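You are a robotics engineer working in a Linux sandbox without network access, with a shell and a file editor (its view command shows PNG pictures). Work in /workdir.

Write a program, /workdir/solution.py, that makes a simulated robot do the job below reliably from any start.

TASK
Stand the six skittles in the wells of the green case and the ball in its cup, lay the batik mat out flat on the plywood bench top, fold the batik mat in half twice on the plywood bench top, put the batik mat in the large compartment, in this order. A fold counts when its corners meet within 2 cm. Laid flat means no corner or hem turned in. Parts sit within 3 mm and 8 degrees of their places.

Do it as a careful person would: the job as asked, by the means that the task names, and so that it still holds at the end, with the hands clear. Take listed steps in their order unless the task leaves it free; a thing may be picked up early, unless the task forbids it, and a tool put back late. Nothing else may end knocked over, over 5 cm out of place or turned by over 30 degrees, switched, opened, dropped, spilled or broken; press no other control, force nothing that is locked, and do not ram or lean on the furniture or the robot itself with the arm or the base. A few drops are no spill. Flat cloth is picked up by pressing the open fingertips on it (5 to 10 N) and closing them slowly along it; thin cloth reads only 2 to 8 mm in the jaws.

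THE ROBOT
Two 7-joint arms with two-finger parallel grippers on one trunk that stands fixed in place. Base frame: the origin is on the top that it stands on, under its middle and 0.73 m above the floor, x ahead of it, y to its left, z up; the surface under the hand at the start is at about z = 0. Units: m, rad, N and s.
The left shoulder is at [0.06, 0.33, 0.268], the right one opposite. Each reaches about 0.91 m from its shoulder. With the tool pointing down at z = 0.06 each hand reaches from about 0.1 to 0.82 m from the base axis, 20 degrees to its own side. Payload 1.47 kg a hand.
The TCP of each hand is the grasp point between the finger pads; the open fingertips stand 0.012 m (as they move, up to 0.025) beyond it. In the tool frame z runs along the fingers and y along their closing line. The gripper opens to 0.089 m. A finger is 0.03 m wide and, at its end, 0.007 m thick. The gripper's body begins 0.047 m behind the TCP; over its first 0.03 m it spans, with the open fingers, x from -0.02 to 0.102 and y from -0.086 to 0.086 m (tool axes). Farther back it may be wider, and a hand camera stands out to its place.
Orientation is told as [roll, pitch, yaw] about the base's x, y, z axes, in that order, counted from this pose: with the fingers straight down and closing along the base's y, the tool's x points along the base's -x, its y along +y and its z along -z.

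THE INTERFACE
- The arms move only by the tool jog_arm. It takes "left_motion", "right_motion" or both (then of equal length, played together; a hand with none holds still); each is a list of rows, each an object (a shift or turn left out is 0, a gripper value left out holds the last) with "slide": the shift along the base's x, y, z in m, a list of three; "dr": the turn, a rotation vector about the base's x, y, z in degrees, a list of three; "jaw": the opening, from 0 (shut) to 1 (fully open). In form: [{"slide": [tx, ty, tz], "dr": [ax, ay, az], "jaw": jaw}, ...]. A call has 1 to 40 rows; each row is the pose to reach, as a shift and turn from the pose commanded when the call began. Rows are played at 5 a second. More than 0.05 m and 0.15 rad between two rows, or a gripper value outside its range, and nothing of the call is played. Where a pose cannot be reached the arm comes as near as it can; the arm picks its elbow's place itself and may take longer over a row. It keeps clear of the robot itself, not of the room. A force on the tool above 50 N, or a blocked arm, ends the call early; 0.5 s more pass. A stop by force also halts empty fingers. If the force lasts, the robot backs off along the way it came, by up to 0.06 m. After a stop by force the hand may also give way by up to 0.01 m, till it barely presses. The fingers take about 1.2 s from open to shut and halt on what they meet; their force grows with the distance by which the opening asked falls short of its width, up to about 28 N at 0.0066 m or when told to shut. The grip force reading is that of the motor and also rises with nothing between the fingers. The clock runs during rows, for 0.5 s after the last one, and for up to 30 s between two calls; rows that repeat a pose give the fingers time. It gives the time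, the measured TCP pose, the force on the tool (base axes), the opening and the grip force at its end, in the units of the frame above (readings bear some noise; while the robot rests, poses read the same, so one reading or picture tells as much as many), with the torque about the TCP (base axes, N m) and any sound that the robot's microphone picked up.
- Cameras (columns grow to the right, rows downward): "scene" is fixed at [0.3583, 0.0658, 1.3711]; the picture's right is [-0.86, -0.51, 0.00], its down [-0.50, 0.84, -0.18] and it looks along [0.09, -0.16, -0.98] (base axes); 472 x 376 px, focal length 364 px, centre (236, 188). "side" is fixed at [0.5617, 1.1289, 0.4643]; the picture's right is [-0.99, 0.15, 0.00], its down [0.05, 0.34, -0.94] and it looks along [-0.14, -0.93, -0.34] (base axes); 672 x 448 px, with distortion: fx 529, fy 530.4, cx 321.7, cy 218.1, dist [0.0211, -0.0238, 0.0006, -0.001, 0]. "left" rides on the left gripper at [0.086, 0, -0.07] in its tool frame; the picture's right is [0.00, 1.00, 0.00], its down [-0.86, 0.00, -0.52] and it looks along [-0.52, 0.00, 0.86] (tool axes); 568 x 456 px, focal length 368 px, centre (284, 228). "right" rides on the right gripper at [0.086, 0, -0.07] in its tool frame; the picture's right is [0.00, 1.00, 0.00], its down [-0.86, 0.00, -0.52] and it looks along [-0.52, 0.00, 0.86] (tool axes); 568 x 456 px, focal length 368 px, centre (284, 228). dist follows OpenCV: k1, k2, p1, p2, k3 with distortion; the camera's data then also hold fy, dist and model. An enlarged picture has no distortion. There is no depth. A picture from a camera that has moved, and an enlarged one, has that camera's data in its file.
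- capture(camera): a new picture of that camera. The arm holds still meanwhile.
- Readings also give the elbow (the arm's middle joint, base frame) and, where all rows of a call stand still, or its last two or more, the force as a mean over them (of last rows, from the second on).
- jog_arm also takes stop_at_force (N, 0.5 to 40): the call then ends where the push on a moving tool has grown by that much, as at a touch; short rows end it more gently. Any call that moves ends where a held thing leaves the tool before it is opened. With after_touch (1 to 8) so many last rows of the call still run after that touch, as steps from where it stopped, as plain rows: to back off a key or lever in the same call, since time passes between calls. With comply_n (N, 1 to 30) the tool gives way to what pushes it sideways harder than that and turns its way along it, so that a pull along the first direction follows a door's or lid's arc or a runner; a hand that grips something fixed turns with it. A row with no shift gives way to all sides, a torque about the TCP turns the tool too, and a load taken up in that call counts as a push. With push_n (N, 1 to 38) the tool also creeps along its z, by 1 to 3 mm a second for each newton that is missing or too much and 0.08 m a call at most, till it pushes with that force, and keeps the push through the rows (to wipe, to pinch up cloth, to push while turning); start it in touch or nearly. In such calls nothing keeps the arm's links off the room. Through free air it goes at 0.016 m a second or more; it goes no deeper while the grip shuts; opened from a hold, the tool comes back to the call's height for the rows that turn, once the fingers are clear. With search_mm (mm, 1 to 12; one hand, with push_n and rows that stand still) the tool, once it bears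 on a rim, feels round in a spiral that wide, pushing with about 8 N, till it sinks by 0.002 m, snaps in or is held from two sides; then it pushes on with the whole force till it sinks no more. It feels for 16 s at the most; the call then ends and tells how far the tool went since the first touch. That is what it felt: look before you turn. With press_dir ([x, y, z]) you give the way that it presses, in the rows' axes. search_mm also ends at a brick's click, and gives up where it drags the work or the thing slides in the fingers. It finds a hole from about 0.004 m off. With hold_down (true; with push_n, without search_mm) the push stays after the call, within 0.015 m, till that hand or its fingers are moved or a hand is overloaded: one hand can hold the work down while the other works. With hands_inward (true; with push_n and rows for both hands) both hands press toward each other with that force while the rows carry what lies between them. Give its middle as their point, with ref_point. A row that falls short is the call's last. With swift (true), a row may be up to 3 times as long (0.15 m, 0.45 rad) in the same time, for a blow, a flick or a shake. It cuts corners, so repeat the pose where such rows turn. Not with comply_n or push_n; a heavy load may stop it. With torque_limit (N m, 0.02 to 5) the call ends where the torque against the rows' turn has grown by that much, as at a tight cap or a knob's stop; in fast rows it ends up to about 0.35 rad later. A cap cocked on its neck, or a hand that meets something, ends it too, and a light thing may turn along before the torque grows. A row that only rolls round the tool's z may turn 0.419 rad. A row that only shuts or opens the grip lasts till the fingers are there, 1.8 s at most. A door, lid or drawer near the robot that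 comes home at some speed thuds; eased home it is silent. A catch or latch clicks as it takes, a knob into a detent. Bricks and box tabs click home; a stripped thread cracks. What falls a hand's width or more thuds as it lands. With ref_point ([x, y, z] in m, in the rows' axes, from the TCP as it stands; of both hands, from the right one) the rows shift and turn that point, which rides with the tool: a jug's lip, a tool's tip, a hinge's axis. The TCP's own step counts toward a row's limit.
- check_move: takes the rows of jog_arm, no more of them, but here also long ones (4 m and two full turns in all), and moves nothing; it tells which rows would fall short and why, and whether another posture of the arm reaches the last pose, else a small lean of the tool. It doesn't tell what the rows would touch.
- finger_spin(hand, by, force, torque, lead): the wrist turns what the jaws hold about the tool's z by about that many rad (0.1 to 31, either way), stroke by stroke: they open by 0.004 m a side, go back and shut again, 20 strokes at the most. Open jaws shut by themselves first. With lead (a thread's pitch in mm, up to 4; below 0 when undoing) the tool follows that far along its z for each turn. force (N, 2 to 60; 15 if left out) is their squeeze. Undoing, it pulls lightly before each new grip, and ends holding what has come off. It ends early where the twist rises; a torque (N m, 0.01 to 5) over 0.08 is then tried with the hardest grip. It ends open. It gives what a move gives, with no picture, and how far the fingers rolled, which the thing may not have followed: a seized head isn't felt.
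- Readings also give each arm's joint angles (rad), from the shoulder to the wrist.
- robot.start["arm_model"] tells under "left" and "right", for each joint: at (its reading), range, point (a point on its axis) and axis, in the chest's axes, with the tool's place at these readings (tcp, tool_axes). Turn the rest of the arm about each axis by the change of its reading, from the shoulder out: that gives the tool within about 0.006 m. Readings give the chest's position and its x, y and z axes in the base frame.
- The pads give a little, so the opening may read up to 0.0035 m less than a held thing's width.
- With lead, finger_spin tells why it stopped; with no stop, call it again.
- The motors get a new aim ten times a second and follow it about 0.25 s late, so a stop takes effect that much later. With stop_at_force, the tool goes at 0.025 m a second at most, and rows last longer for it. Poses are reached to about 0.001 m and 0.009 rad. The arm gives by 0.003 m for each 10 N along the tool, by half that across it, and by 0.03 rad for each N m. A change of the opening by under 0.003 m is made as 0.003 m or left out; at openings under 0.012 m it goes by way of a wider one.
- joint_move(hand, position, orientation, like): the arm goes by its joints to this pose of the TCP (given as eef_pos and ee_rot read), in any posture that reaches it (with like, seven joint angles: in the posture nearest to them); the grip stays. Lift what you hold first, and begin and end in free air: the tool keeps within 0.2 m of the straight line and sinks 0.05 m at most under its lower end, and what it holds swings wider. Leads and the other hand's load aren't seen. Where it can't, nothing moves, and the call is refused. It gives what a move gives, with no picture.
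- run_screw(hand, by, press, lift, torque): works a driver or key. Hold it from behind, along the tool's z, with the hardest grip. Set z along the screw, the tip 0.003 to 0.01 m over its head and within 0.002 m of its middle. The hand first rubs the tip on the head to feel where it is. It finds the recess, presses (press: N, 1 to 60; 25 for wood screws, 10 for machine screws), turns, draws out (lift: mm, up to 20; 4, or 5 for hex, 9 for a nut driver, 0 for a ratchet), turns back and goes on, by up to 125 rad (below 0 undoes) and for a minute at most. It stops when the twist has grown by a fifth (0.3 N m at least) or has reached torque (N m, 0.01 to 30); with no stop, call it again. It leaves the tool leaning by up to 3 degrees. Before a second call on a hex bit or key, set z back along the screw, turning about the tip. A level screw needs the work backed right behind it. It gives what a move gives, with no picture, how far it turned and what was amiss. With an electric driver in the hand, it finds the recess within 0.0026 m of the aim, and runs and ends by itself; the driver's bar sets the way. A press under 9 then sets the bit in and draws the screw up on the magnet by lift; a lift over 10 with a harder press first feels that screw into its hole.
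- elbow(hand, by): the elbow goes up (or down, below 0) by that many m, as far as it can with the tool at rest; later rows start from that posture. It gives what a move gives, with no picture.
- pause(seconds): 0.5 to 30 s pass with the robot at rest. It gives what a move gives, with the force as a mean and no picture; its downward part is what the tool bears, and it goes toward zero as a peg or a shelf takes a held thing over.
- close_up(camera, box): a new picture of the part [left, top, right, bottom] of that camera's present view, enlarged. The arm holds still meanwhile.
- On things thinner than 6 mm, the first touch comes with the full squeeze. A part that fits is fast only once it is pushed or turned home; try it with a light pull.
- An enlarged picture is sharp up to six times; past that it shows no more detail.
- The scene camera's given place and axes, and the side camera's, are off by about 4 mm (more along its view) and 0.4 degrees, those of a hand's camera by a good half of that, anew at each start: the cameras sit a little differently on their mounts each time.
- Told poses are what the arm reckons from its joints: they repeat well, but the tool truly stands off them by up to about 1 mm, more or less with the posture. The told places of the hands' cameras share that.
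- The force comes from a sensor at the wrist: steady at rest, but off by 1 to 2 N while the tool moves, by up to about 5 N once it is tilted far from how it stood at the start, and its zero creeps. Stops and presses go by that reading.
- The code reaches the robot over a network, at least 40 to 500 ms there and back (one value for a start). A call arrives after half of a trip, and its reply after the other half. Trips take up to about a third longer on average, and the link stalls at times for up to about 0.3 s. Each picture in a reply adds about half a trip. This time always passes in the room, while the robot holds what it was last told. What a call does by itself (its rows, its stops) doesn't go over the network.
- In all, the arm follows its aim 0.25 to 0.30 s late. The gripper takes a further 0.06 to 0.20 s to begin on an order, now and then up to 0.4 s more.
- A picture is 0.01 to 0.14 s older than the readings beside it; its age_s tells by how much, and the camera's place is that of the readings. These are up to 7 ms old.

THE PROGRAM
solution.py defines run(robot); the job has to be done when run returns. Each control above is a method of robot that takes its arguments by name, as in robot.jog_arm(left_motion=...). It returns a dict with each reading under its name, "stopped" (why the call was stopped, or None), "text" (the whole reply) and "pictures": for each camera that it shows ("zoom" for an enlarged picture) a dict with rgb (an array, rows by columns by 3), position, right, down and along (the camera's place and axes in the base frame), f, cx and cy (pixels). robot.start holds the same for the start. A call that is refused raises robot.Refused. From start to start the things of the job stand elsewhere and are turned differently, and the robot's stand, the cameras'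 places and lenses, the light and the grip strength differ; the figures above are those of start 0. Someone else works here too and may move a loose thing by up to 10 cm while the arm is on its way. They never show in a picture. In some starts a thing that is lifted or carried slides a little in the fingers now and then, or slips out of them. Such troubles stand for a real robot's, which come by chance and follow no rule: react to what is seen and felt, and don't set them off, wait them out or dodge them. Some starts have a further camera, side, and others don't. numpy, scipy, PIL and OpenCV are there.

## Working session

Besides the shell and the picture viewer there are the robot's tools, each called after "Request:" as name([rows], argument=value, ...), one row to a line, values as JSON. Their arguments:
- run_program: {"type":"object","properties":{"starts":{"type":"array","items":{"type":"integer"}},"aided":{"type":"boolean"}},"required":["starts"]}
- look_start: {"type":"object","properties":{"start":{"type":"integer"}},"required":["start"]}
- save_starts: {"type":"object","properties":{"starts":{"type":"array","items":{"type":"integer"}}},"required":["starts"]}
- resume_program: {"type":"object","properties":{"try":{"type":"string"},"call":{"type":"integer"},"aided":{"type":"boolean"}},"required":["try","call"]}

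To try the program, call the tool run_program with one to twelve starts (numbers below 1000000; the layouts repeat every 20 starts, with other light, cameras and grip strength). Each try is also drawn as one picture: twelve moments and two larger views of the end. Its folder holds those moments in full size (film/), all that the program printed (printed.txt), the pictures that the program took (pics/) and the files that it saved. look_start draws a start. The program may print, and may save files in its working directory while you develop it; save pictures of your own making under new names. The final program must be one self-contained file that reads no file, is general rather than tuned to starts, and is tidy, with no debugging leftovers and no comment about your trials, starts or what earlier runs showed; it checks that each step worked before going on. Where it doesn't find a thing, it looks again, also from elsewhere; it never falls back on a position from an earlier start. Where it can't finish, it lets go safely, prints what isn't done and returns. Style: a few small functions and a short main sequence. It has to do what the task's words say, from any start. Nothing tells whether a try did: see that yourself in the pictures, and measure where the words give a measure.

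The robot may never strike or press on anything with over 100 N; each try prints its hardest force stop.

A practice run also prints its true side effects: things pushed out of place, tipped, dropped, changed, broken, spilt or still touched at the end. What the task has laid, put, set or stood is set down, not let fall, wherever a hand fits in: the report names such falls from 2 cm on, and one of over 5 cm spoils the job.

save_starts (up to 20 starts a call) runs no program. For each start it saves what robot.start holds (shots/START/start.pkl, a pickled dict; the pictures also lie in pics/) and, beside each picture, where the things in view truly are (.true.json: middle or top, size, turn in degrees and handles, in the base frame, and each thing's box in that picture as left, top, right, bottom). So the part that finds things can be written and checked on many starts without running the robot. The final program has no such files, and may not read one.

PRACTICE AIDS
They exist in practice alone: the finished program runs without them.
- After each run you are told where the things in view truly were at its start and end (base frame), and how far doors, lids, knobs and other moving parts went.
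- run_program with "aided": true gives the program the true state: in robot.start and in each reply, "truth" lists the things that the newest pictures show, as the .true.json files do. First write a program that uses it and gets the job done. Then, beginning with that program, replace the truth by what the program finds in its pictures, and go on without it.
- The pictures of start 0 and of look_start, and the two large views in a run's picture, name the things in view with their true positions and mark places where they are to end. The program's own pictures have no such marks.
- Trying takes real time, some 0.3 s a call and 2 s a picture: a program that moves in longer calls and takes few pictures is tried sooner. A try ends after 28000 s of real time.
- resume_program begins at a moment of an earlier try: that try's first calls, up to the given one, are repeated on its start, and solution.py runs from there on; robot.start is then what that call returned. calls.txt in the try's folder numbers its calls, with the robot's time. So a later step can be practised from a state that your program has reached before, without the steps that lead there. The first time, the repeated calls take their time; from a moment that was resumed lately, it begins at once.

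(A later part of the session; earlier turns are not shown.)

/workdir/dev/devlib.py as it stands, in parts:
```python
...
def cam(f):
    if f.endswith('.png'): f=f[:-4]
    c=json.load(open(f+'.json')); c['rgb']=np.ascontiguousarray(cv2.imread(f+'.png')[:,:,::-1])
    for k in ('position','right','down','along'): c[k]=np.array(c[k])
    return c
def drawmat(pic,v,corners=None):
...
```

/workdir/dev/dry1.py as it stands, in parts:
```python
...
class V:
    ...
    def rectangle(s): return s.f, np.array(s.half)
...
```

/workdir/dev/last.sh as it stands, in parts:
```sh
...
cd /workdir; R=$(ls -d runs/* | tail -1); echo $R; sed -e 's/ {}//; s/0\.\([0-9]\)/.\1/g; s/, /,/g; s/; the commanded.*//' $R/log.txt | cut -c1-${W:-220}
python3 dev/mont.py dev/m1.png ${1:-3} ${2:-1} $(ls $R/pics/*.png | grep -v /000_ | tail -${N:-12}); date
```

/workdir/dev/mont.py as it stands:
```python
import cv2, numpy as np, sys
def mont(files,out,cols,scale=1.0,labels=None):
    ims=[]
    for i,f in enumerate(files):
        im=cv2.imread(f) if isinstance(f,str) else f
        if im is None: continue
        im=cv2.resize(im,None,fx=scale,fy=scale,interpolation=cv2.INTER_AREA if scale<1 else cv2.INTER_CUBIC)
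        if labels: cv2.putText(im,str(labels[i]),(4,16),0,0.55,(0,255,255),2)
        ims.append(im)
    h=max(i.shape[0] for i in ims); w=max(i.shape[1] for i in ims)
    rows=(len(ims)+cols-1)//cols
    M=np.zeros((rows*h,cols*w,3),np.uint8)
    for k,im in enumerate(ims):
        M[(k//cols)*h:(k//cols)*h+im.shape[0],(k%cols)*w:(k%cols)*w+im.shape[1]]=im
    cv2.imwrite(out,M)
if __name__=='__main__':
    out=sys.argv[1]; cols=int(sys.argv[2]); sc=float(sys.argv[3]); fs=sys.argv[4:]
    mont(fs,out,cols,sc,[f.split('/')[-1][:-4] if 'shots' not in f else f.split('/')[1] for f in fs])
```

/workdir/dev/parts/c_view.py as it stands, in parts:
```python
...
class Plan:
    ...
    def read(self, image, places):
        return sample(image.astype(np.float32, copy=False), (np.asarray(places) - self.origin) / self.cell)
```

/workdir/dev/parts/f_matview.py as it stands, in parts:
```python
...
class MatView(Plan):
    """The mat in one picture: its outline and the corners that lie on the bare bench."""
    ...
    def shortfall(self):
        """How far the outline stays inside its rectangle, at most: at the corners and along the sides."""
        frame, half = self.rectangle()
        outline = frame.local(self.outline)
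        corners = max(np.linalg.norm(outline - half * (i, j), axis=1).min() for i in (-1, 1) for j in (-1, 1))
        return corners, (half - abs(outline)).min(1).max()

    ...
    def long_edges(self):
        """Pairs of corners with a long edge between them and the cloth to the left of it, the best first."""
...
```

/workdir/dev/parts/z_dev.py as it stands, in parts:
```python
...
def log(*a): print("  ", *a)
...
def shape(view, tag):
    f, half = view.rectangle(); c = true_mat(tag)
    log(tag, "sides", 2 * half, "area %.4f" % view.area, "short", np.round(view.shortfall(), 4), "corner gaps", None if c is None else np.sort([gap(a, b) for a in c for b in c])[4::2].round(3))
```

Request:
run_program(starts=[0,1,2,3,4,5,6,7,8,9,10,12], aided=true)

```text
start 0: the program ran to its end; ended at 728 s after 332 calls; force stops 0; side effects: none; picture: runs/017_start0/film.png
truly, at the start (base frame, m): green game case middle [0.752, 0.179, 0.012], turned 23.0 degrees; red ball middle [0.829, 0.266, 0.02], turned 23.0 degrees; wooden skittle middle [0.667, 0.149, 0.041], turned 23.0 degrees; wooden skittle middle [0.727, 0.18, 0.041], turned 23.0 degrees; wooden skittle middle [0.792, 0.201, 0.041], turned 23.0 degrees; wooden skittle middle [0.636, 0.234, 0.041], turned 23.0 degrees; wooden skittle middle [0.701, 0.255, 0.041], turned 23.0 degrees; wooden skittle middle [0.762, 0.286, 0.041], turned 23.0 degrees; batik mat middle [0.32, 0.183, 0.023], its own corners [[0.356, 0.086, 0.001], [0.202, 0.17, 0.005], [0.237, 0.152, 0.013], [0.426, 0.185, 0.001]], 24% lying open; plywood bench top top [0.546, -0.058, 0.0], turned -180.0 degrees; large compartment top [0.733, 0.224, 0.004], turned 23.0 degrees
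truly, at the end (base frame, m): green game case middle [0.752, 0.179, 0.012], turned 23.0 degrees; red ball middle [0.829, 0.266, 0.02], turned 23.0 degrees; wooden skittle middle [0.667, 0.149, 0.041], turned 23.0 degrees; wooden skittle middle [0.727, 0.18, 0.041], turned 23.0 degrees; wooden skittle middle [0.792, 0.201, 0.041], turned 23.0 degrees; wooden skittle middle [0.636, 0.234, 0.041], turned 23.0 degrees; wooden skittle middle [0.701, 0.255, 0.041], turned 23.0 degrees; wooden skittle middle [0.762, 0.286, 0.041], turned 23.0 degrees; batik mat middle [0.39, 0.034, 0.013], its own corners [[0.337, 0.25, 0.025], [0.394, -0.043, 0.001], [0.369, -0.202, 0.013], [0.347, 0.118, 0.008]], 33% lying open; plywood bench top top [0.546, -0.058, 0.0], turned -180.0 degrees; large compartment top [0.733, 0.224, 0.004], turned 23.0 degrees
S S S T:no edge of the mat could be found

start 1: the program ran to its end; ended at 78 s after 44 calls; force stops 0; side effects: game mat is still touched; picture: runs/017_start1/film.png
truly, at the start (base frame, m): green game case middle [0.67, 0.118, 0.012], turned -121.0 degrees; red ball middle [0.659, 0.002, 0.02], turned -121.0 degrees; wooden skittle middle [0.721, 0.193, 0.041], turned -121.0 degrees; wooden skittle middle [0.69, 0.132, 0.041], turned -121.0 degrees; wooden skittle middle [0.651, 0.076, 0.041], turned -121.0 degrees; wooden skittle middle [0.795, 0.142, 0.041], turned -121.0 degrees; wooden skittle middle [0.756, 0.086, 0.041], turned -121.0 degrees; wooden skittle middle [0.725, 0.025, 0.041], turned -121.0 degrees; batik mat middle [0.402, 0.193, 0.02], its own corners [[0.424, 0.097, 0.001], [0.299, 0.166, 0.007], [0.273, 0.288, 0.001], [0.489, 0.212, 0.003]], 28% lying open; plywood bench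 top top [0.546, -0.058, 0.0], turned -180.0 degrees; large compartment top [0.712, 0.093, 0.004], turned -121.0 degrees
truly, at the end (base frame, m): green game case middle [0.67, 0.118, 0.012], turned -121.0 degrees; red ball middle [0.659, 0.002, 0.02], turned -121.0 degrees; wooden skittle middle [0.721, 0.193, 0.041], turned -121.0 degrees; wooden skittle middle [0.69, 0.132, 0.041], turned -121.0 degrees; wooden skittle middle [0.651, 0.076, 0.041], turned -121.0 degrees; wooden skittle middle [0.795, 0.142, 0.041], turned -121.0 degrees; wooden skittle middle [0.756, 0.086, 0.041], turned -121.0 degrees; wooden skittle middle [0.725, 0.025, 0.041], turned -121.0 degrees; batik mat middle [0.396, -0.123, 0.076], its own corners [[0.161, -0.104, 0.108], [0.55, -0.099, 0.135], [0.508, -0.23, 0.017], [0.401, -0.088, 0.014]], 29% lying open; plywood bench top top [0.546, -0.058, 0.0], turned -180.0 degrees; large compartment top [0.712, 0.093, 0.004], turned -121.0 degrees; teal t-shirt middle [0.895, -0.201, 0.032], its own corners (two of the hem, then the upper outer ends) [[0.891, -0.122, 0.001], [0.899, -0.194, 0.001], [0.797, -0.25, 0.001], [0.972, -0.146, 0.001]], the middle of its top edge [0.873, -0.285, 0.005], 20% lying open; toy stove body middle [0.526, 0.002, -0.266], turned 180.0 degrees
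S T:a move ended early (it fell short) TT:a move ended early (it fell short)

start 2: the program ran to its end; ended at 430 s after 223 calls; force stops 0; side effects: none; picture: runs/017_start2/film.png
truly, at the start (base frame, m): green game case middle [0.739, 0.164, 0.012], turned 15.0 degrees; red ball middle [0.828, 0.239, 0.02], turned 15.0 degrees; wooden skittle middle [0.651, 0.146, 0.041], turned 15.0 degrees; wooden skittle middle [0.715, 0.168, 0.041], turned 15.0 degrees; wooden skittle middle [0.782, 0.181, 0.041], turned 15.0 degrees; wooden skittle middle [0.633, 0.235, 0.041], turned 15.0 degrees; wooden skittle middle [0.7, 0.247, 0.041], turned 15.0 degrees; wooden skittle middle [0.764, 0.269, 0.041], turned 15.0 degrees; batik mat middle [0.324, 0.147, 0.021], its own corners [[0.401, 0.094, 0.001], [0.233, 0.108, 0.004], [0.307, 0.098, 0.045], [0.437, 0.228, 0.001]], 24% lying open; plywood bench top top [0.546, -0.058, 0.0], turned -180.0 degrees; large compartment top [0.727, 0.211, 0.004], turned 15.0 degrees
truly, at the end (base frame, m): green game case middle [0.739, 0.164, 0.012], turned 15.0 degrees; red ball middle [0.828, 0.239, 0.02], turned 15.0 degrees; wooden skittle middle [0.651, 0.146, 0.041], turned 15.0 degrees; wooden skittle middle [0.715, 0.168, 0.041], turned 15.0 degrees; wooden skittle middle [0.782, 0.181, 0.041], turned 15.0 degrees; wooden skittle middle [0.633, 0.235, 0.041], turned 15.0 degrees; wooden skittle middle [0.7, 0.247, 0.041], turned 15.0 degrees; wooden skittle middle [0.764, 0.269, 0.041], turned 15.0 degrees; batik mat middle [0.349, -0.078, 0.009], its own corners [[0.342, 0.159, 0.027], [0.337, -0.169, 0.006], [0.394, -0.32, 0.012], [0.383, -0.023, 0.003]], 33% lying open; plywood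 bench top top [0.546, -0.058, 0.0], turned -180.0 degrees; large compartment top [0.727, 0.211, 0.004], turned 15.0 degrees
S S T:no edge of the mat could be found

start 3: the program ran to its end; ended at 417 s after 215 calls; force stops 0; side effects: none; picture: runs/017_start3/film.png
truly, at the start (base frame, m): green game case middle [0.736, 0.163, 0.012], turned 98.0 degrees; red ball middle [0.673, 0.261, 0.02], turned 98.0 degrees; wooden skittle middle [0.743, 0.073, 0.041], turned 98.0 degrees; wooden skittle middle [0.729, 0.14, 0.041], turned 98.0 degrees; wooden skittle middle [0.725, 0.208, 0.041], turned 98.0 degrees; wooden skittle middle [0.653, 0.067, 0.041], turned 98.0 degrees; wooden skittle middle [0.649, 0.135, 0.041], turned 98.0 degrees; wooden skittle middle [0.635, 0.201, 0.041], turned 98.0 degrees; batik mat middle [0.325, 0.119, 0.024], its own corners [[0.391, 0.056, 0.001], [0.235, 0.086, 0.001], [0.296, 0.063, 0.032], [0.433, 0.178, 0.001]], 22% lying open; plywood bench top top [0.546, -0.058, 0.0], turned -180.0 degrees; large compartment top [0.688, 0.157, 0.004], turned 98.0 degrees
truly, at the end (base frame, m): green game case middle [0.736, 0.163, 0.012], turned 98.0 degrees; red ball middle [0.673, 0.261, 0.02], turned 98.0 degrees; wooden skittle middle [0.743, 0.073, 0.041], turned 98.0 degrees; wooden skittle middle [0.729, 0.14, 0.041], turned 98.0 degrees; wooden skittle middle [0.725, 0.208, 0.041], turned 98.0 degrees; wooden skittle middle [0.653, 0.067, 0.041], turned 98.0 degrees; wooden skittle middle [0.649, 0.135, 0.041], turned 98.0 degrees; wooden skittle middle [0.635, 0.201, 0.041], turned 98.0 degrees; batik mat middle [0.342, -0.082, 0.009], its own corners [[0.378, -0.319, 0.001], [0.333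, -0.057, 0.003], [0.271, 0.155, 0.001], [0.343, -0.138, 0.001]], 41% lying open; plywood bench top top [0.546, -0.058, 0.0], turned -180.0 degrees; large compartment top [0.688, 0.157, 0.004], turned 98.0 degrees
S S T:no edge of the mat could be found

start 4: the program ran to its end; ended at 419 s after 208 calls; force stops 0; side effects: none; picture: runs/017_start4/film.png
truly, at the start (base frame, m): green game case middle [0.697, 0.163, 0.012], turned 106.0 degrees; red ball middle [0.619, 0.25, 0.02], turned 106.0 degrees; wooden skittle middle [0.717, 0.075, 0.041], turned 106.0 degrees; wooden skittle middle [0.694, 0.139, 0.041], turned 106.0 degrees; wooden skittle middle [0.679, 0.206, 0.041], turned 106.0 degrees; wooden skittle middle [0.63, 0.055, 0.041], turned 106.0 degrees; wooden skittle middle [0.615, 0.122, 0.041], turned 106.0 degrees; wooden skittle middle [0.591, 0.186, 0.041], turned 106.0 degrees; batik mat middle [0.346, 0.2, 0.026], its own corners [[0.374, 0.107, 0.001], [0.243, 0.173, 0.016], [0.29, 0.169, 0.051], [0.44, 0.221, 0.001]], 21% lying open; plywood bench top top [0.546, -0.058, 0.0], turned -180.0 degrees; large compartment top [0.65, 0.15, 0.004], turned 106.0 degrees; teal t-shirt middle [0.895, -0.201, 0.032], its own corners (two of the hem, then the upper outer ends) [[0.891, -0.122, 0.001], [0.899, -0.194, 0.001], [0.797, -0.25, 0.001], [0.972, -0.146, 0.001]], the middle of its top edge [0.873, -0.284, 0.005], 20% lying open
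truly, at the end (base frame, m): green game case middle [0.697, 0.163, 0.012], turned 106.0 degrees; red ball middle [0.619, 0.25, 0.02], turned 106.0 degrees; wooden skittle middle [0.717, 0.075, 0.041], turned 106.0 degrees; wooden skittle middle [0.694, 0.139, 0.041], turned 106.0 degrees; wooden skittle middle [0.679, 0.206, 0.041], turned 106.0 degrees; wooden skittle middle [0.63, 0.055, 0.041], turned 106.0 degrees; wooden skittle middle [0.615, 0.122, 0.041], turned 106.0 degrees; wooden skittle middle [0.591, 0.186, 0.041], turned 106.0 degrees; batik mat middle [0.454, -0.039, 0.007], its own corners [[0.216, 0.029, 0.014], [0.514, -0.029, 0.001], [0.59, -0.218, 0.013], [0.462, 0.146, 0.001]], 52% lying open; plywood bench top top [0.546, -0.058, 0.0], turned -180.0 degrees; large compartment top [0.65, 0.15, 0.004], turned 106.0 degrees
S E E S S

start 5: the program ran to its end; ended at 213 s after 123 calls; force stops 0; side effects: none; picture: runs/017_start5/film.png
truly, at the start (base frame, m): green game case middle [0.713, 0.185, 0.012], turned -62.0 degrees; red ball middle [0.806, 0.115, 0.02], turned -62.0 degrees; wooden skittle middle [0.675, 0.267, 0.041], turned -62.0 degrees; wooden skittle middle [0.712, 0.209, 0.041], turned -62.0 degrees; wooden skittle middle [0.739, 0.147, 0.041], turned -62.0 degrees; wooden skittle middle [0.757, 0.304, 0.041], turned -62.0 degrees; wooden skittle middle [0.785, 0.242, 0.041], turned -62.0 degrees; wooden skittle middle [0.821, 0.184, 0.041], turned -62.0 degrees; batik mat middle [0.378, 0.125, 0.019], its own corners [[0.401, 0.021, 0.001], [0.266, 0.122, 0.002], [0.347, 0.109, 0.033], [0.472, 0.089, 0.001]], 27% lying open; plywood bench top top [0.546, -0.058, 0.0], turned -180.0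 degrees; large compartment top [0.756, 0.208, 0.004], turned -62.0 degrees
truly, at the end (base frame, m): green game case middle [0.713, 0.185, 0.012], turned -62.0 degrees; red ball middle [0.806, 0.115, 0.02], turned -62.0 degrees; wooden skittle middle [0.675, 0.267, 0.041], turned -62.0 degrees; wooden skittle middle [0.712, 0.209, 0.041], turned -62.0 degrees; wooden skittle middle [0.739, 0.147, 0.041], turned -62.0 degrees; wooden skittle middle [0.757, 0.304, 0.041], turned -62.0 degrees; wooden skittle middle [0.785, 0.242, 0.041], turned -62.0 degrees; wooden skittle middle [0.821, 0.184, 0.041], turned -62.0 degrees; batik mat middle [0.309, -0.048, 0.008], its own corners [[0.227, 0.015, 0.004], [0.21, 0.018, 0.021], [0.201, 0.016, 0.001], [0.311, -0.091, 0.004]], 28% lying open; plywood bench top top [0.546, -0.058, 0.0], turned -180.0 degrees; large compartment top [0.756, 0.208, 0.004], turned -62.0 degrees
S E flat@149 0.025 0.153

start 6: the program ran to its end; ended at 262 s after 135 calls; force stops 0; side effects: none; picture: runs/017_start6/film.png
truly, at the start (base frame, m): green game case middle [0.662, 0.142, 0.012], turned 123.0 degrees; red ball middle [0.563, 0.203, 0.02], turned 123.0 degrees; wooden skittle middle [0.707, 0.064, 0.041], turned 123.0 degrees; wooden skittle middle [0.666, 0.118, 0.041], turned 123.0 degrees; wooden skittle middle [0.633, 0.178, 0.041], turned 123.0 degrees; wooden skittle middle [0.628, 0.019, 0.041], turned 123.0 degrees; wooden skittle middle [0.596, 0.079, 0.041], turned 123.0 degrees; wooden skittle middle [0.555, 0.134, 0.041], turned 123.0 degrees; batik mat middle [0.382, 0.223, 0.024], its own corners [[0.395, 0.164, 0.001], [0.288, 0.248, 0.009], [0.334, 0.202, 0.045], [0.497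, 0.197, 0.003]], 24% lying open; plywood bench top top [0.546, -0.058, 0.0], turned -180.0 degrees; large compartment top [0.621, 0.116, 0.004], turned 123.0 degrees
truly, at the end (base frame, m): green game case middle [0.662, 0.142, 0.012], turned 123.0 degrees; red ball middle [0.563, 0.203, 0.02], turned 123.0 degrees; wooden skittle middle [0.707, 0.064, 0.041], turned 123.0 degrees; wooden skittle middle [0.666, 0.118, 0.041], turned 123.0 degrees; wooden skittle middle [0.633, 0.178, 0.041], turned 123.0 degrees; wooden skittle middle [0.628, 0.019, 0.041], turned 123.0 degrees; wooden skittle middle [0.596, 0.079, 0.041], turned 123.0 degrees; wooden skittle middle [0.555, 0.134, 0.041], turned 123.0 degrees; batik mat middle [0.28, -0.073, 0.008], its own corners [[0.184, -0.011, 0.023], [0.181, 0.013, 0.009], [0.301, -0.158, 0.016], [0.18, -0.017, 0.001]], 29% lying open; plywood bench top top [0.546, -0.058, 0.0], turned -180.0 degrees; large compartment top [0.621, 0.116, 0.004], turned 123.0 degrees
S E E flat@190 0.023 0.209

start 7: the program ran to its end; ended at 417 s after 208 calls; force stops 0; side effects: none; picture: runs/017_start7/film.png
truly, at the start (base frame, m): green game case middle [0.729, 0.181, 0.012], turned 165.0 degrees; red ball middle [0.615, 0.159, 0.02], turned 165.0 degrees; wooden skittle middle [0.815, 0.154, 0.041], turned 165.0 degrees; wooden skittle middle [0.748, 0.166, 0.041], turned 165.0 degrees; wooden skittle middle [0.683, 0.188, 0.041], turned 165.0 degrees; wooden skittle middle [0.788, 0.068, 0.041], turned 165.0 degrees; wooden skittle middle [0.723, 0.09, 0.041], turned 165.0 degrees; wooden skittle middle [0.656, 0.102, 0.041], turned 165.0 degrees; batik mat middle [0.335, 0.125, 0.023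], its own corners [[0.357, 0.07, 0.001], [0.234, 0.123, 0.002], [0.301, 0.097, 0.042], [0.459, 0.107, 0.003]], 22% lying open; plywood bench top top [0.546, -0.058, 0.0], turned -180.0 degrees; large compartment top [0.717, 0.134, 0.004], turned 165.0 degrees
truly, at the end (base frame, m): green game case middle [0.729, 0.181, 0.012], turned 165.0 degrees; red ball middle [0.615, 0.159, 0.02], turned 165.0 degrees; wooden skittle middle [0.815, 0.154, 0.041], turned 165.0 degrees; wooden skittle middle [0.748, 0.166, 0.041], turned 165.0 degrees; wooden skittle middle [0.683, 0.188, 0.041], turned 165.0 degrees; wooden skittle middle [0.788, 0.068, 0.041], turned 165.0 degrees; wooden skittle middle [0.723, 0.09, 0.041], turned 165.0 degrees; wooden skittle middle [0.656, 0.102, 0.041], turned 165.0 degrees; batik mat middle [0.369, 0.07, 0.011], its own corners [[0.386, 0.259, 0.001], [0.362, -0.08, 0.006], [0.369, -0.148, 0.004], [0.338, 0.187, 0.001]], 35% lying open; plywood bench top top [0.546, -0.058, 0.0], turned -180.0 degrees; large compartment top [0.717, 0.134, 0.004], turned 165.0 degrees
S S T:no edge of the mat could be found

start 8: the program ran to its end; ended at 400 s after 187 calls; force stops 0; side effects: none; picture: runs/017_start8/film.png
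truly, at the start (base frame, m): green game case middle [0.733, 0.167, 0.012], turned 45.0 degrees; red ball middle [0.772, 0.277, 0.02], turned 45.0 degrees; wooden skittle middle [0.665, 0.108, 0.041], turned 45.0 degrees; wooden skittle middle [0.71, 0.159, 0.041], turned 45.0 degrees; wooden skittle middle [0.762, 0.203, 0.041], turned 45.0 degrees; wooden skittle middle [0.606, 0.175, 0.041], turned 45.0 degrees; wooden skittle middle [0.658, 0.219, 0.041], turned 45.0 degrees; wooden skittle middle [0.702, 0.271, 0.041], turned 45.0 degrees; batik mat middle [0.406, 0.116, 0.022], its own corners [[0.473, 0.056, 0.001], [0.313, 0.05, 0.022], [0.36, 0.042, 0.047], [0.457, 0.191, 0.001]], 21% lying open; plywood bench top top [0.546, -0.058, 0.0], turned -180.0 degrees; large compartment top [0.699, 0.202, 0.004], turned 45.0 degrees
truly, at the end (base frame, m): green game case middle [0.733, 0.167, 0.012], turned 45.0 degrees; red ball middle [0.772, 0.277, 0.02], turned 45.0 degrees; wooden skittle middle [0.665, 0.108, 0.041], turned 45.0 degrees; wooden skittle middle [0.71, 0.159, 0.041], turned 45.0 degrees; wooden skittle middle [0.762, 0.203, 0.041], turned 45.0 degrees; wooden skittle middle [0.606, 0.175, 0.041], turned 45.0 degrees; wooden skittle middle [0.658, 0.219, 0.041], turned 45.0 degrees; wooden skittle middle [0.702, 0.271, 0.041], turned 45.0 degrees; batik mat middle [0.425, -0.062, 0.002], its own corners [[0.639, -0.192, 0.006], [0.48, 0.172, 0.012], [0.237, 0.082, 0.001], [0.399, -0.296, 0.007]], 94% lying open; plywood bench top top [0.546, -0.058, 0.0], turned -180.0 degrees; large compartment top [0.699, 0.202, 0.004], turned 45.0 degrees
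S S E E E E E

start 9: the program ran to its end; ended at 419 s after 216 calls; force stops 0; side effects: none; picture: runs/017_start9/film.png
truly, at the start (base frame, m): green game case middle [0.706, 0.209, 0.012], turned -177.0 degrees; red ball middle [0.605, 0.153, 0.02], turned -177.0 degrees; wooden skittle middle [0.797, 0.209, 0.041], turned -177.0 degrees; wooden skittle middle [0.729, 0.2, 0.041], turned -177.0 degrees; wooden skittle middle [0.661, 0.201, 0.041], turned -177.0 degrees; wooden skittle middle [0.797, 0.119, 0.041], turned -177.0 degrees; wooden skittle middle [0.729, 0.12, 0.041], turned -177.0 degrees; wooden skittle middle [0.661, 0.111, 0.041], turned -177.0 degrees; batik mat middle [0.361, 0.127, 0.021], its own corners [[0.419, 0.076, 0.002], [0.281, 0.091, 0.003], [0.323, 0.128, 0.052], [0.474, 0.17, 0.001]], 22% lying open; plywood bench top top [0.546, -0.058, 0.0], turned -180.0 degrees; large compartment top [0.709, 0.161, 0.004], turned -177.0 degrees
truly, at the end (base frame, m): green game case middle [0.706, 0.209, 0.012], turned -177.0 degrees; red ball middle [0.605, 0.153, 0.02], turned -177.0 degrees; wooden skittle middle [0.797, 0.209, 0.041], turned -177.0 degrees; wooden skittle middle [0.729, 0.2, 0.041], turned -177.0 degrees; wooden skittle middle [0.661, 0.201, 0.041], turned -177.0 degrees; wooden skittle middle [0.797, 0.119, 0.041], turned -177.0 degrees; wooden skittle middle [0.729, 0.12, 0.041], turned -177.0 degrees; wooden skittle middle [0.661, 0.111, 0.041], turned -177.0 degrees; batik mat middle [0.437, -0.068, 0.002], its own corners [[0.453, 0.177, 0.001], [0.661, -0.179, 0.002], [0.439, -0.306, 0.001], [0.253, 0.039, 0.004]], 93% lying open; plywood bench top top [0.546, -0.058,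 0.0], turned -180.0 degrees; large compartment top [0.709, 0.161, 0.004], turned -177.0 degrees
S E E E E E E E E

start 10: the program ran to its end; ended at 255 s after 140 calls; force stops 0; side effects: none; picture: runs/017_start10/film.png
truly, at the start (base frame, m): green game case middle [0.667, 0.127, 0.012], turned 172.0 degrees; red ball middle [0.556, 0.092, 0.02], turned 172.0 degrees; wooden skittle middle [0.755, 0.11, 0.041], turned 172.0 degrees; wooden skittle middle [0.687, 0.114, 0.041], turned 172.0 degrees; wooden skittle middle [0.621, 0.129, 0.041], turned 172.0 degrees; wooden skittle middle [0.738, 0.022, 0.041], turned 172.0 degrees; wooden skittle middle [0.672, 0.036, 0.041], turned 172.0 degrees; wooden skittle middle [0.604, 0.04, 0.041], turned 172.0 degrees; batik mat middle [0.438, 0.165, 0.021], its own corners [[0.494, 0.091, 0.001], [0.332, 0.145, 0.001], [0.384, 0.111, 0.019], [0.538, 0.197, 0.001]], 22% lying open; plywood bench top top [0.546, -0.058, 0.0], turned -180.0 degrees; large compartment top [0.66, 0.079, 0.004], turned 172.0 degrees
truly, at the end (base frame, m): green game case middle [0.667, 0.127, 0.012], turned 172.0 degrees; red ball middle [0.556, 0.092, 0.02], turned 172.0 degrees; wooden skittle middle [0.755, 0.11, 0.041], turned 172.0 degrees; wooden skittle middle [0.687, 0.114, 0.041], turned 172.0 degrees; wooden skittle middle [0.621, 0.129, 0.041], turned 172.0 degrees; wooden skittle middle [0.738, 0.022, 0.041], turned 172.0 degrees; wooden skittle middle [0.672, 0.036, 0.041], turned 172.0 degrees; wooden skittle middle [0.604, 0.04, 0.041], turned 172.0 degrees; batik mat middle [0.276, -0.073, 0.011], its own corners [[0.253, -0.133, 0.025], [0.181, 0.001, 0.001], [0.207, 0.0, 0.015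], [0.224, 0.025, 0.009]], 24% lying open; plywood bench top top [0.546, -0.058, 0.0], turned -180.0 degrees; large compartment top [0.66, 0.079, 0.004], turned 172.0 degrees
S E flat@176 0.04 0.161

start 12: the program ran to its end; ended at 245 s after 126 calls; force stops 0; side effects: none; picture: runs/017_start12/film.png
truly, at the start (base frame, m): green game case middle [0.732, 0.229, 0.012], turned -179.0 degrees; red ball middle [0.628, 0.177, 0.02], turned -179.0 degrees; wooden skittle middle [0.822, 0.226, 0.041], turned -179.0 degrees; wooden skittle middle [0.754, 0.219, 0.041], turned -179.0 degrees; wooden skittle middle [0.686, 0.223, 0.041], turned -179.0 degrees; wooden skittle middle [0.819, 0.136, 0.041], turned -179.0 degrees; wooden skittle middle [0.751, 0.139, 0.041], turned -179.0 degrees; wooden skittle middle [0.683, 0.133, 0.041], turned -179.0 degrees; batik mat middle [0.312, 0.123, 0.021], its own corners [[0.368, 0.044, 0.001], [0.203, 0.102, 0.001], [0.266, 0.074, 0.023], [0.36, 0.186, 0.001]], 25% lying open; plywood bench top top [0.546, -0.058, 0.0], turned -180.0 degrees; large compartment top [0.733, 0.181, 0.004], turned -179.0 degrees
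truly, at the end (base frame, m): green game case middle [0.732, 0.229, 0.012], turned -179.0 degrees; red ball middle [0.628, 0.177, 0.02], turned -179.0 degrees; wooden skittle middle [0.822, 0.226, 0.041], turned -179.0 degrees; wooden skittle middle [0.754, 0.219, 0.041], turned -179.0 degrees; wooden skittle middle [0.686, 0.223, 0.041], turned -179.0 degrees; wooden skittle middle [0.819, 0.136, 0.041], turned -179.0 degrees; wooden skittle middle [0.751, 0.139, 0.041], turned -179.0 degrees; wooden skittle middle [0.683, 0.133, 0.041], turned -179.0 degrees; batik mat middle [0.426, 0.037, 0.009], its own corners [[0.331, 0.133, 0.003], [0.422, 0.148, 0.015], [0.439, 0.163, 0.004], [0.398, -0.053, 0.023]], 25% lying open; plywood bench top top [0.546, -0.058, 0.0], turned -180.0 degrees; large compartment top [0.733, 0.181, 0.004], turned -179.0 degrees
S E E flat@176 0.028 0.221
```

```bash
cd /workdir; cat > dev/seq.py <<'E'
import sys,re,ast,numpy as np
for d in sys.argv[1:]:
    out=[]; hand={}; L=open(d+'/log.txt').read().split('\n'); C=None
    for i,l in enumerate(L):
        if l.startswith('   MAT'): C=np.array(ast.literal_eval(l[l.index('[['):l.index(']]')+2]))
        if l.startswith('   take'):
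            p=np.array([float(x) for x in re.findall(r'-?\d+\.\d*',l.split('->')[1].split(']')[0])]); w=l.split()
            dd=np.linalg.norm(C[:,:2]-p,axis=1); k=np.argsort(dd)
            out.append(f"{w[1][0].upper()}{k[0]}:{dd[k[0]]*100:.0f}"+(f"+{k[1]}:{dd[k[1]]*100:.0f}" if dd[k[1]]<0.06 else '')+('*' if w[-1]=='True' and float(w[-2])>0.8 else ''))
        if l.startswith('   tail'): out.append('t%.0f'%(100*float(l.split()[-1])))
        if l.startswith('   span'): out.append('<%.0f>'%(1000*float(l.split()[-1])))
        if l.startswith('   look'): out.append('|open%s|'%L[i-1].split('open')[1].split()[0])
        if 'Trouble' in l: out.append('TROUBLE')
    print(d.split('start')[-1],' '.join(out))
E
python3 dev/seq.py runs/017_start{0,1,2,3,4,5,6,7,8,9,10,12} | cut -c1-520
```

```text
0 |open0.24| L3:0 t39 R1:0* <456> L0:1* <356> |open0.93| L0:0* t46 R2:0* <478> <479> t44 L0:1 <477> <476> t47 R2:1 <479> <479> t46 L0:1* <479> R1:0* <386> |open0.94| R2:0* t44 L0:2 <478> <479> t47 R2:1* <479> <478> t45 L0:1 <477> <477> t45 R2:0* <474> <474> t45 L0:1 L0:2 <466> <467> TROUBLE
1 |open0.28| R2:0* t44 L0:0* <479> R1:0* TROUBLE TROUBLE
2 |open0.24| L3:1 t41 R1:0* <467> R2:1* <341> t43 L0:3 <475> L3:0* <366> |open0.43| L0:0* t41 R2:4 <436> <439> t34 L0:1* t45 R2:1 <479> <479> t45 L0:1 <479> <480> t44 R2:1* <479> <478> TROUBLE
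3 |open0.22| L1:3 t35 R0:0* t47 L2:0* <478> L1:0* <373> |open0.97| L2:0* t45 R0:0* <478> <479> t46 L2:0 <479> <478> t46 R0:0* <479> <479> t46 L2:0 <478> <479> t46 R0:0* <479> <479> TROUBLE
4 |open0.21| R1:0+2:4 t32 L0:1* t47 R2:0* <480> L3:0* <387> |open0.98| L3:1* R2:0* <385> |open0.98| L0:0* R1:0* L0:2* <381> |open0.99| R2:1* t45 L0:4 <467> L3:0* <385> |open0.42| R2:2 t41 L0:0* <467> L3:0* <374>
5 |open0.27| L2:15 t31 R0:4 t45 L2:0* <479> L1:0* <386> |open0.93| L2:0* R3:0 <379> |open0.99| L1:0* R0:1* R3:4
6 |open0.24| R1:4 t37 L0:0* <458> R1:1* <387> |open0.98| L0:0* R1:0* <383> |open0.98| L3:0* R2:0* <381> |open0.98| L0:0* R1:0* R1:7
7 |open0.22| L3:0 t41 R1:0* <479> R2:0* <352> |open0.97| R2:0* t42 L0:6 <450> <450> t41 R2:0* <459> <455> t45 L0:0* <479> <478> t46 R2:0* <480> <480> t40 L0:3 <427> <429> TROUBLE
8 |open0.21| L1:0+2:5 t36 R0:0* <396> |open0.45| L2:1+1:2* L2:1+1:3 t43 R3:0* <480> R0:1* <385> |open0.96| L1:1* R0:0* <380> |open0.98| L1:1* R0:0* <389> |open0.97| L1:1* R0:0* <390> |open0.93| L1:1* R0:0* <393> |open0.94| L1:1* R0:0* <395>
9 |open0.22| L3:0* t45 R1:0* <479> L0:1* <377> |open0.99| L0:0* R1:0* <384> |open0.98| L0:1* R1:0* <395> |open0.97| L0:1* R1:0* <396> |open0.93| L0:1* R1:0* <395> |open0.94| L0:1* R1:0* <398> |open0.93| L0:1 R1:1* <391> |open0.96| L0:1* R1:1* <396> |open0.95| L0:1 R1:0* <398>
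10 |open0.22| L2:4 t34 R3:5 t41 L1:0* <456> L2:1* <395> |open0.89| L1:1* R0:1* R0:1* <393> |open0.99| L2:1* R3:1* L2:2* R3:5
12 |open0.25| L1:1 t39 R0:1 <446> R3:0* <363> |open0.69| L2:0* R3:1* <380> |open0.98| L1:0* R0:0* <395> |open0.99| L1:1* R0:0* R3:6
```

```bash
cd /workdir && cat > dev/pics.py <<'E'
"""pics(run): list of (call index, file, following log lines)"""
from devlib import *
def pics(run):
    L=open(run+'/log.txt').read().split('\n'); files=sorted(f for f in glob.glob(run+'/pics/*.png') if '/000_' not in f)
    idx=[i for i,l in enumerate(L) if l.startswith('#') and ' pic ' in l]
    out=[]
    for i,f in zip(idx,files[len(files)-len(idx):]):
        j=i+1
        while j<len(L) and not L[j].startswith('#'): j+=1
        out.append((f,L[i:j]))
    return out
def tile(ims,cols,path='/workdir/dev/m1.png',size=None):
    if size: ims=[cv2.resize(i,(size,int(size*i.shape[0]/i.shape[1])),interpolation=cv2.INTER_AREA) for i in ims]
    h=max(i.shape[0] for i in ims); w=max(i.shape[1] for i in ims); rows=-(-len(ims)//cols); out=np.zeros((h*rows,w*cols,3),np.uint8)
    for k,i in enumerate(ims): out[k//cols*h:k//cols*h+i.shape[0],k%cols*w:k%cols*w+i.shape[1]]=i
    cv2.imwrite(path,out)
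def label(im,t): cv2.putText(im,t,(3,18),0,0.6,(0,255,255),2); return im
E
cd dev; python3 - <<'E'
from pics import *
ims=[]
for s,ks in ((0,(1,2)),(3,(1,)),(4,(1,2,3)),(7,(1,)),(8,(3,4,5)),(9,(1,3))):
    P=[p for p in pics(f'/workdir/runs/017_start{s}') if any(l.startswith('   look') for l in p[1])]
    for k in ks:
        f,L=P[k]; pic=cam(f); v=MatView(pic,(0.42,-0.06),0.28); op=[l for l in L if 'MAT' in l][0].split('open')[1][:16]
        print(s,k,f[-12:],op,round(v.area,4),np.round(v.shortfall(),3),2*v.rectangle()[1],len(v.long_edges()))
        ims.append(label(drawmat(pic,v),f'{s}.{k} {op}'))
tile(ims,4,size=480)
E
```

```text
0 1 065_zoom.png  0.93 top 0.027  0.1124 [0.028 0.033] [0.2979 0.4142] 0
0 2 209_zoom.png  0.94 top 0.016  0.1138 [0.037 0.029] [0.296  0.4122] 0
3 1 080_zoom.png  0.97 top 0.013  0.1185 [0.028 0.022] [0.2952 0.4202] 0
4 1 085_zoom.png  0.98 top 0.017  0.1194 [0.02  0.015] [0.2975 0.4184] 2
4 2 109_zoom.png  0.98 top 0.014  0.1188 [0.022 0.016] [0.2922 0.4234] 1
4 3 140_zoom.png  0.99 top 0.014  0.12 [0.02  0.014] [0.2963 0.4204] 0
7 1 067_zoom.png  0.97 top 0.016  0.1158 [0.018 0.014] [0.2919 0.4158] 0
8 3 135_zoom.png  0.98 top 0.012  0.1182 [0.018 0.014] [0.2936 0.414 ] 1
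8 4 158_zoom.png  0.97 top 0.02 { 0.1178 [0.019 0.017] [0.2931 0.4157] 1
8 5 180_zoom.png  0.93 top 0.012  0.1121 [0.014 0.011] [0.2767 0.4175] 1
9 1 065_zoom.png  0.99 top 0.011  0.1201 [0.016 0.012] [0.2969 0.4187] 1
9 3 115_zoom.png  0.97 top 0.02 { 0.118 [0.03  0.028] [0.2928 0.4171] 1
```

View /workdir/dev/m1.png

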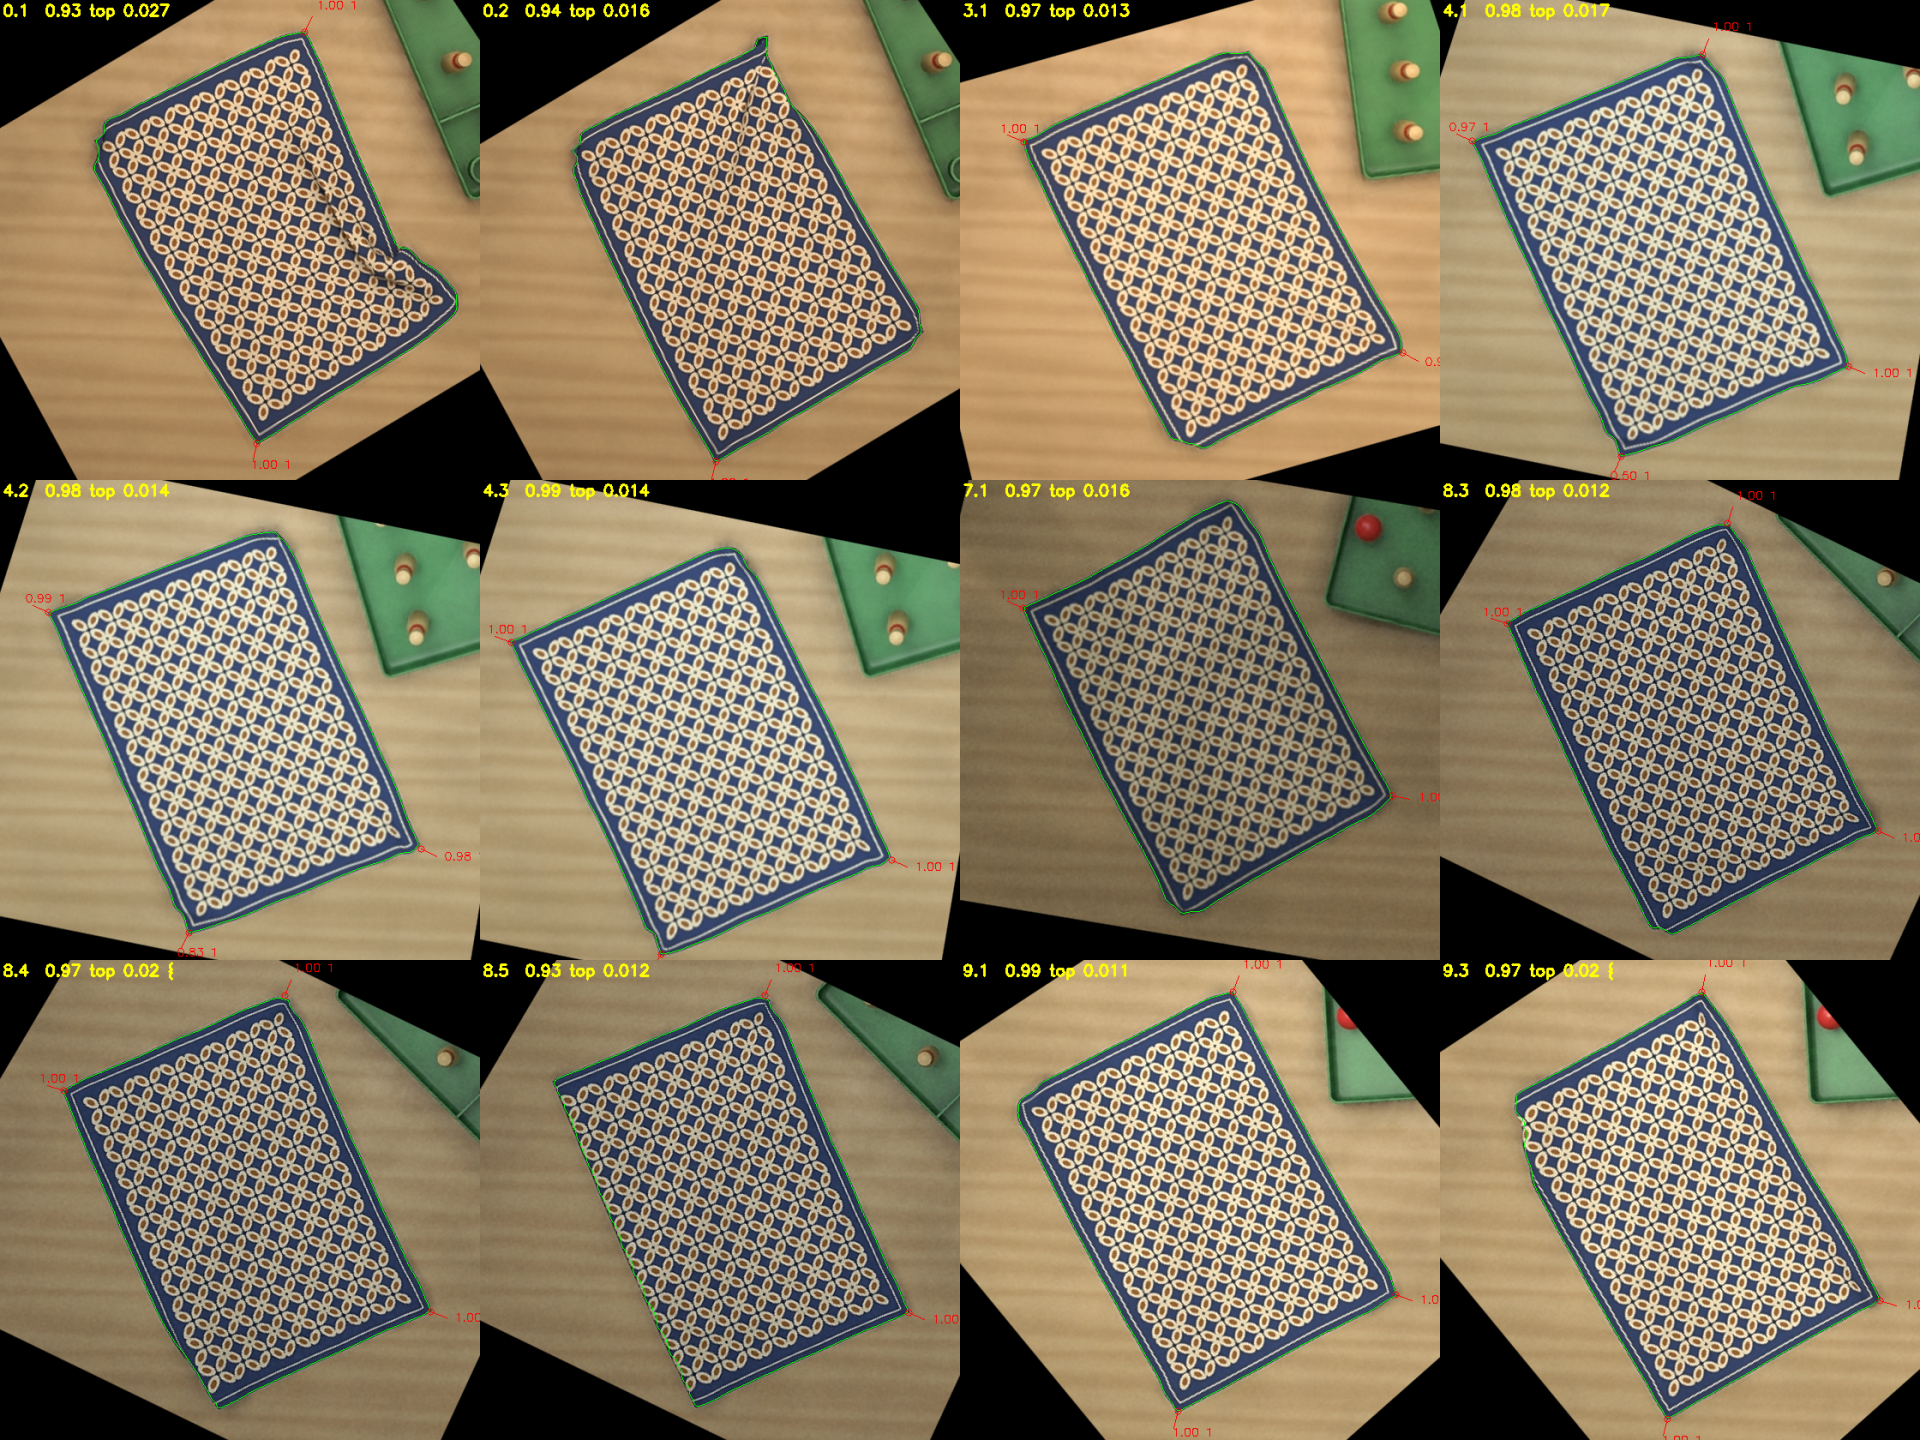

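```bash
cd /workdir/dev; for s in 5 6 10 12; do echo == $s; awk '/look/{buf=""} {buf=buf"\n"$0} END{print buf}' ../runs/017_start$s/log.txt | grep -E "MAT held|MAT fold|take|target|\.04[0-9]\]" | sed -e 's/0\.\([0-9]\)/.\1/g; s/, /,/g; s/ r\[[^]]*\] F\[[^]]*\]//g; s/ c\.[0-9]* s-*\.[0-9]//g' | cut -c1-130; done; python3 - <<'E'
from pics import *
ims=[]
for s in (5,6,10,12):
    P=pics(f'/workdir/runs/017_start{s}'); k=[i for i,p in enumerate(P) if any('fold sides' in l for l in p[1])]
    for i in (k[0]-1,k[0],k[1]-2,k[1]-1): ims.append(label(cv2.imread(P[i][0]),f'{s} '+P[i][0][-13:-4]))
for s in (0,3):
    P=pics(f'/workdir/runs/017_start{s}'); P=[p for p in P if 'scene' in p[1][0] and 'box' in p[1][0]]
    for f,L in P[-3:-1]: pic=cam(f); ims.append(label(drawmat(pic,MatView(pic,(0.4,-0.06),0.28))[50:500],f'{s}'))
tile(ims,4,size=440)
E
```

```text
== 5
   take left [.423 .169] -> [.437 .159] -116 1.0 True
   take right [ .626 -.193] -> [ .633 -.191] 165 1.0 True
#94 t164.5 jog_a L [.434 .142 .041] o2.4 R [ .618 -.182  .04 ] o2.4
   target left [.182 .016] -> [.197 .042] -3.2156800782595276
   target right [ .377 -.334] -> [ .4   -.316] 5.874990384777223
   MAT held [[.42,-.306,.007],[.217,.048,.008],[.196,.037,.002],[.399,-.311,.011]] open .47 top .028 {}
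   MAT fold [[.37,-.326,.014],[.2,.037,.022],[.192,.035,.001],[.393,-.32,.006]] open .53 top .022 {}
   take right [ .424 -.3  ] -> [ .429 -.31 ] 117 .0 False
#112 t196.1 jog_a R [ .422 -.299  .043] o2.4
#113 t197.4 elbow R [ .422 -.299  .042] o2.4
   target right [.242 .064] -> [.25  .047] -.63787775199334
#117 t205.4 jog_a R [.262 .023 .042] o2.4
   MAT held [[.227,.014,.004],[.21,.018,.022],[.201,.016,.001],[.311,-.091,.004]] open .28 top .034 {}
#119 t206.9 jog_a R [.262 .022 .042] o2.4
#120 t208.6 jog_a R [.244 .058 .046] o2.4
   MAT fold [[.227,.015,.004],[.21,.018,.021],[.201,.016,.001],[.311,-.091,.004]] open .28 top .032 {}
== 6
   take left [.406 .173] -> [.399 .162] -100 1.0 True
   take right [ .636 -.171] -> [ .625 -.181] 169 1.0 True
#106 t214.2 jog_a L [.4   .146 .041] o2.4 R [ .61  -.174  .04 ] o2.0
   target left [.159 .002] -> [.179 .011] -9.601862412647527
   target right [ .385 -.342] -> [ .399 -.337] .2098331030956835
#110 t22.2 jog_a L [.205 .01  .045] o2.4 R [ .409 -.313  .045] o2.0
#111 t221.6 elbow R [ .408 -.313  .045] o2.0
   MAT held [[.197,.023,.007],[.412,-.316,.01],[.397,-.342,.006],[.175,-.006,.001]] open .48 top .023 {}
   MAT fold [[.174,.002,.023],[.389,-.333,.016],[.391,-.343,.005],[.171,-.004,.001]] open .5 top .023 {}
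   take right [ .454 -.297] -> [ .457 -.302] 122 .0 False
#126 t246.5 jog_a R [ .452 -.295  .042] o2.0
   target right [.223 .044] -> [.235 .027] .6792044934111175
#129 t253.6 jog_a R [.246 .01  .043] o2.0
   MAT held [[.184,-.011,.023],[.198,-.01,.031],[.301,-.158,.016],[.179,-.017,.001]] open .29 top .036 {}
#131 t255.4 jog_a R [.246 .01  .042] o2.0
#132 t257.2 jog_a R [.225 .044 .046] o2.0
   MAT fold [[.184,-.011,.023],[.181,.013,.009],[.301,-.158,.016],[.18,-.017,.001]] open .29 top .036 {}
   fold sides [.18  .261] area .0336 short [.066 .049] corner gaps [.023 .028 .031 .186 .188 .209]
== 10
   take left [.428 .124] -> [.422 .134] -108 1.0 True
   take right [ .6   -.257] -> [ .594 -.245] 160 1.0 True
   take left [.422 .134] -> [.433 .139] -106 1.0 True
#110 t211.4 jog_a L [.432 .12  .042] o2.0
   target left [.167 .019] -> [.184 .034] -4.521922492151872
   target right [ .328 -.364] -> [ .344 -.351] -4.5489616665305865
   MAT held [[.342,-.359,.001],[.183,.024,.001],[.214,.024,.023],[.363,-.343,.008]] open .47 top .023 {}
   MAT fold [[.342,-.358,.001],[.172,.015,.001],[.196,.005,.032],[.351,-.35,.009]] open .47 top .032 {}
   take right [ .401 -.341] -> [ .399 -.337] 112 .0 False
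#130 t24.9 jog_a R [ .395 -.328  .043] o2.0
   target right [.238 .049] -> [.248 .026] -.4709972038567308
#134 t249.2 jog_a R [.256 .006 .042] o2.0
   MAT held [[.253,-.133,.025],[.181,.001,.001],[.209,.001,.017],[.232,.017,.027]] open .24 top .049 {}
#136 t25.6 jog_a R [.256 .006 .042] o2.0
#137 t251.4 jog_a R [.256 .007 .046] o2.0
   MAT fold [[.253,-.133,.025],[.181,.001,.001],[.207,.0,.015],[.224,.025,.009]] open .24 top .048 {}
== 12
   take left [.176 .039] -> [.192 .046] -22 .94 True
   take right [ .386 -.32 ] -> [ .395 -.316] 61 1.0 True
#99 t198.4 jog_a L [.206 .036 .042] o2.5 R [ .399 -.298  .042] o7.9
   target left [.445 .194] -> [.435 .183] -4.365232362341165
   target right [ .647 -.168] -> [ .625 -.174] 4.183475659351371
   MAT held [[.603,-.184,.019],[.419,.168,.008],[.432,.182,.004],[.625,-.173,.012]] open .46 top .028 {}
   MAT fold [[.633,-.165,.022],[.415,.164,.012],[.436,.181,.003],[.631,-.172,.011]] open .46 top .025 {}
   take right [ .578 -.202] -> [ .582 -.21 ] 121 .0 False
   target right [.362 .144] -> [.374 .125] -4.207268686102772
#120 t236.9 jog_a R [.385 .107 .042] o2.5
   MAT held [[.336,.137,.02],[.422,.148,.014],[.44,.163,.004],[.399,-.056,.024]] open .25 top .042 {}
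#122 t238.2 jog_a R [.384 .107 .042] o2.5
#123 t239.8 jog_a R [.363 .142 .046] o2.5
   MAT fold [[.331,.133,.003],[.422,.148,.015],[.439,.163,.004],[.398,-.053,.023]] open .25 top .042 {}
```

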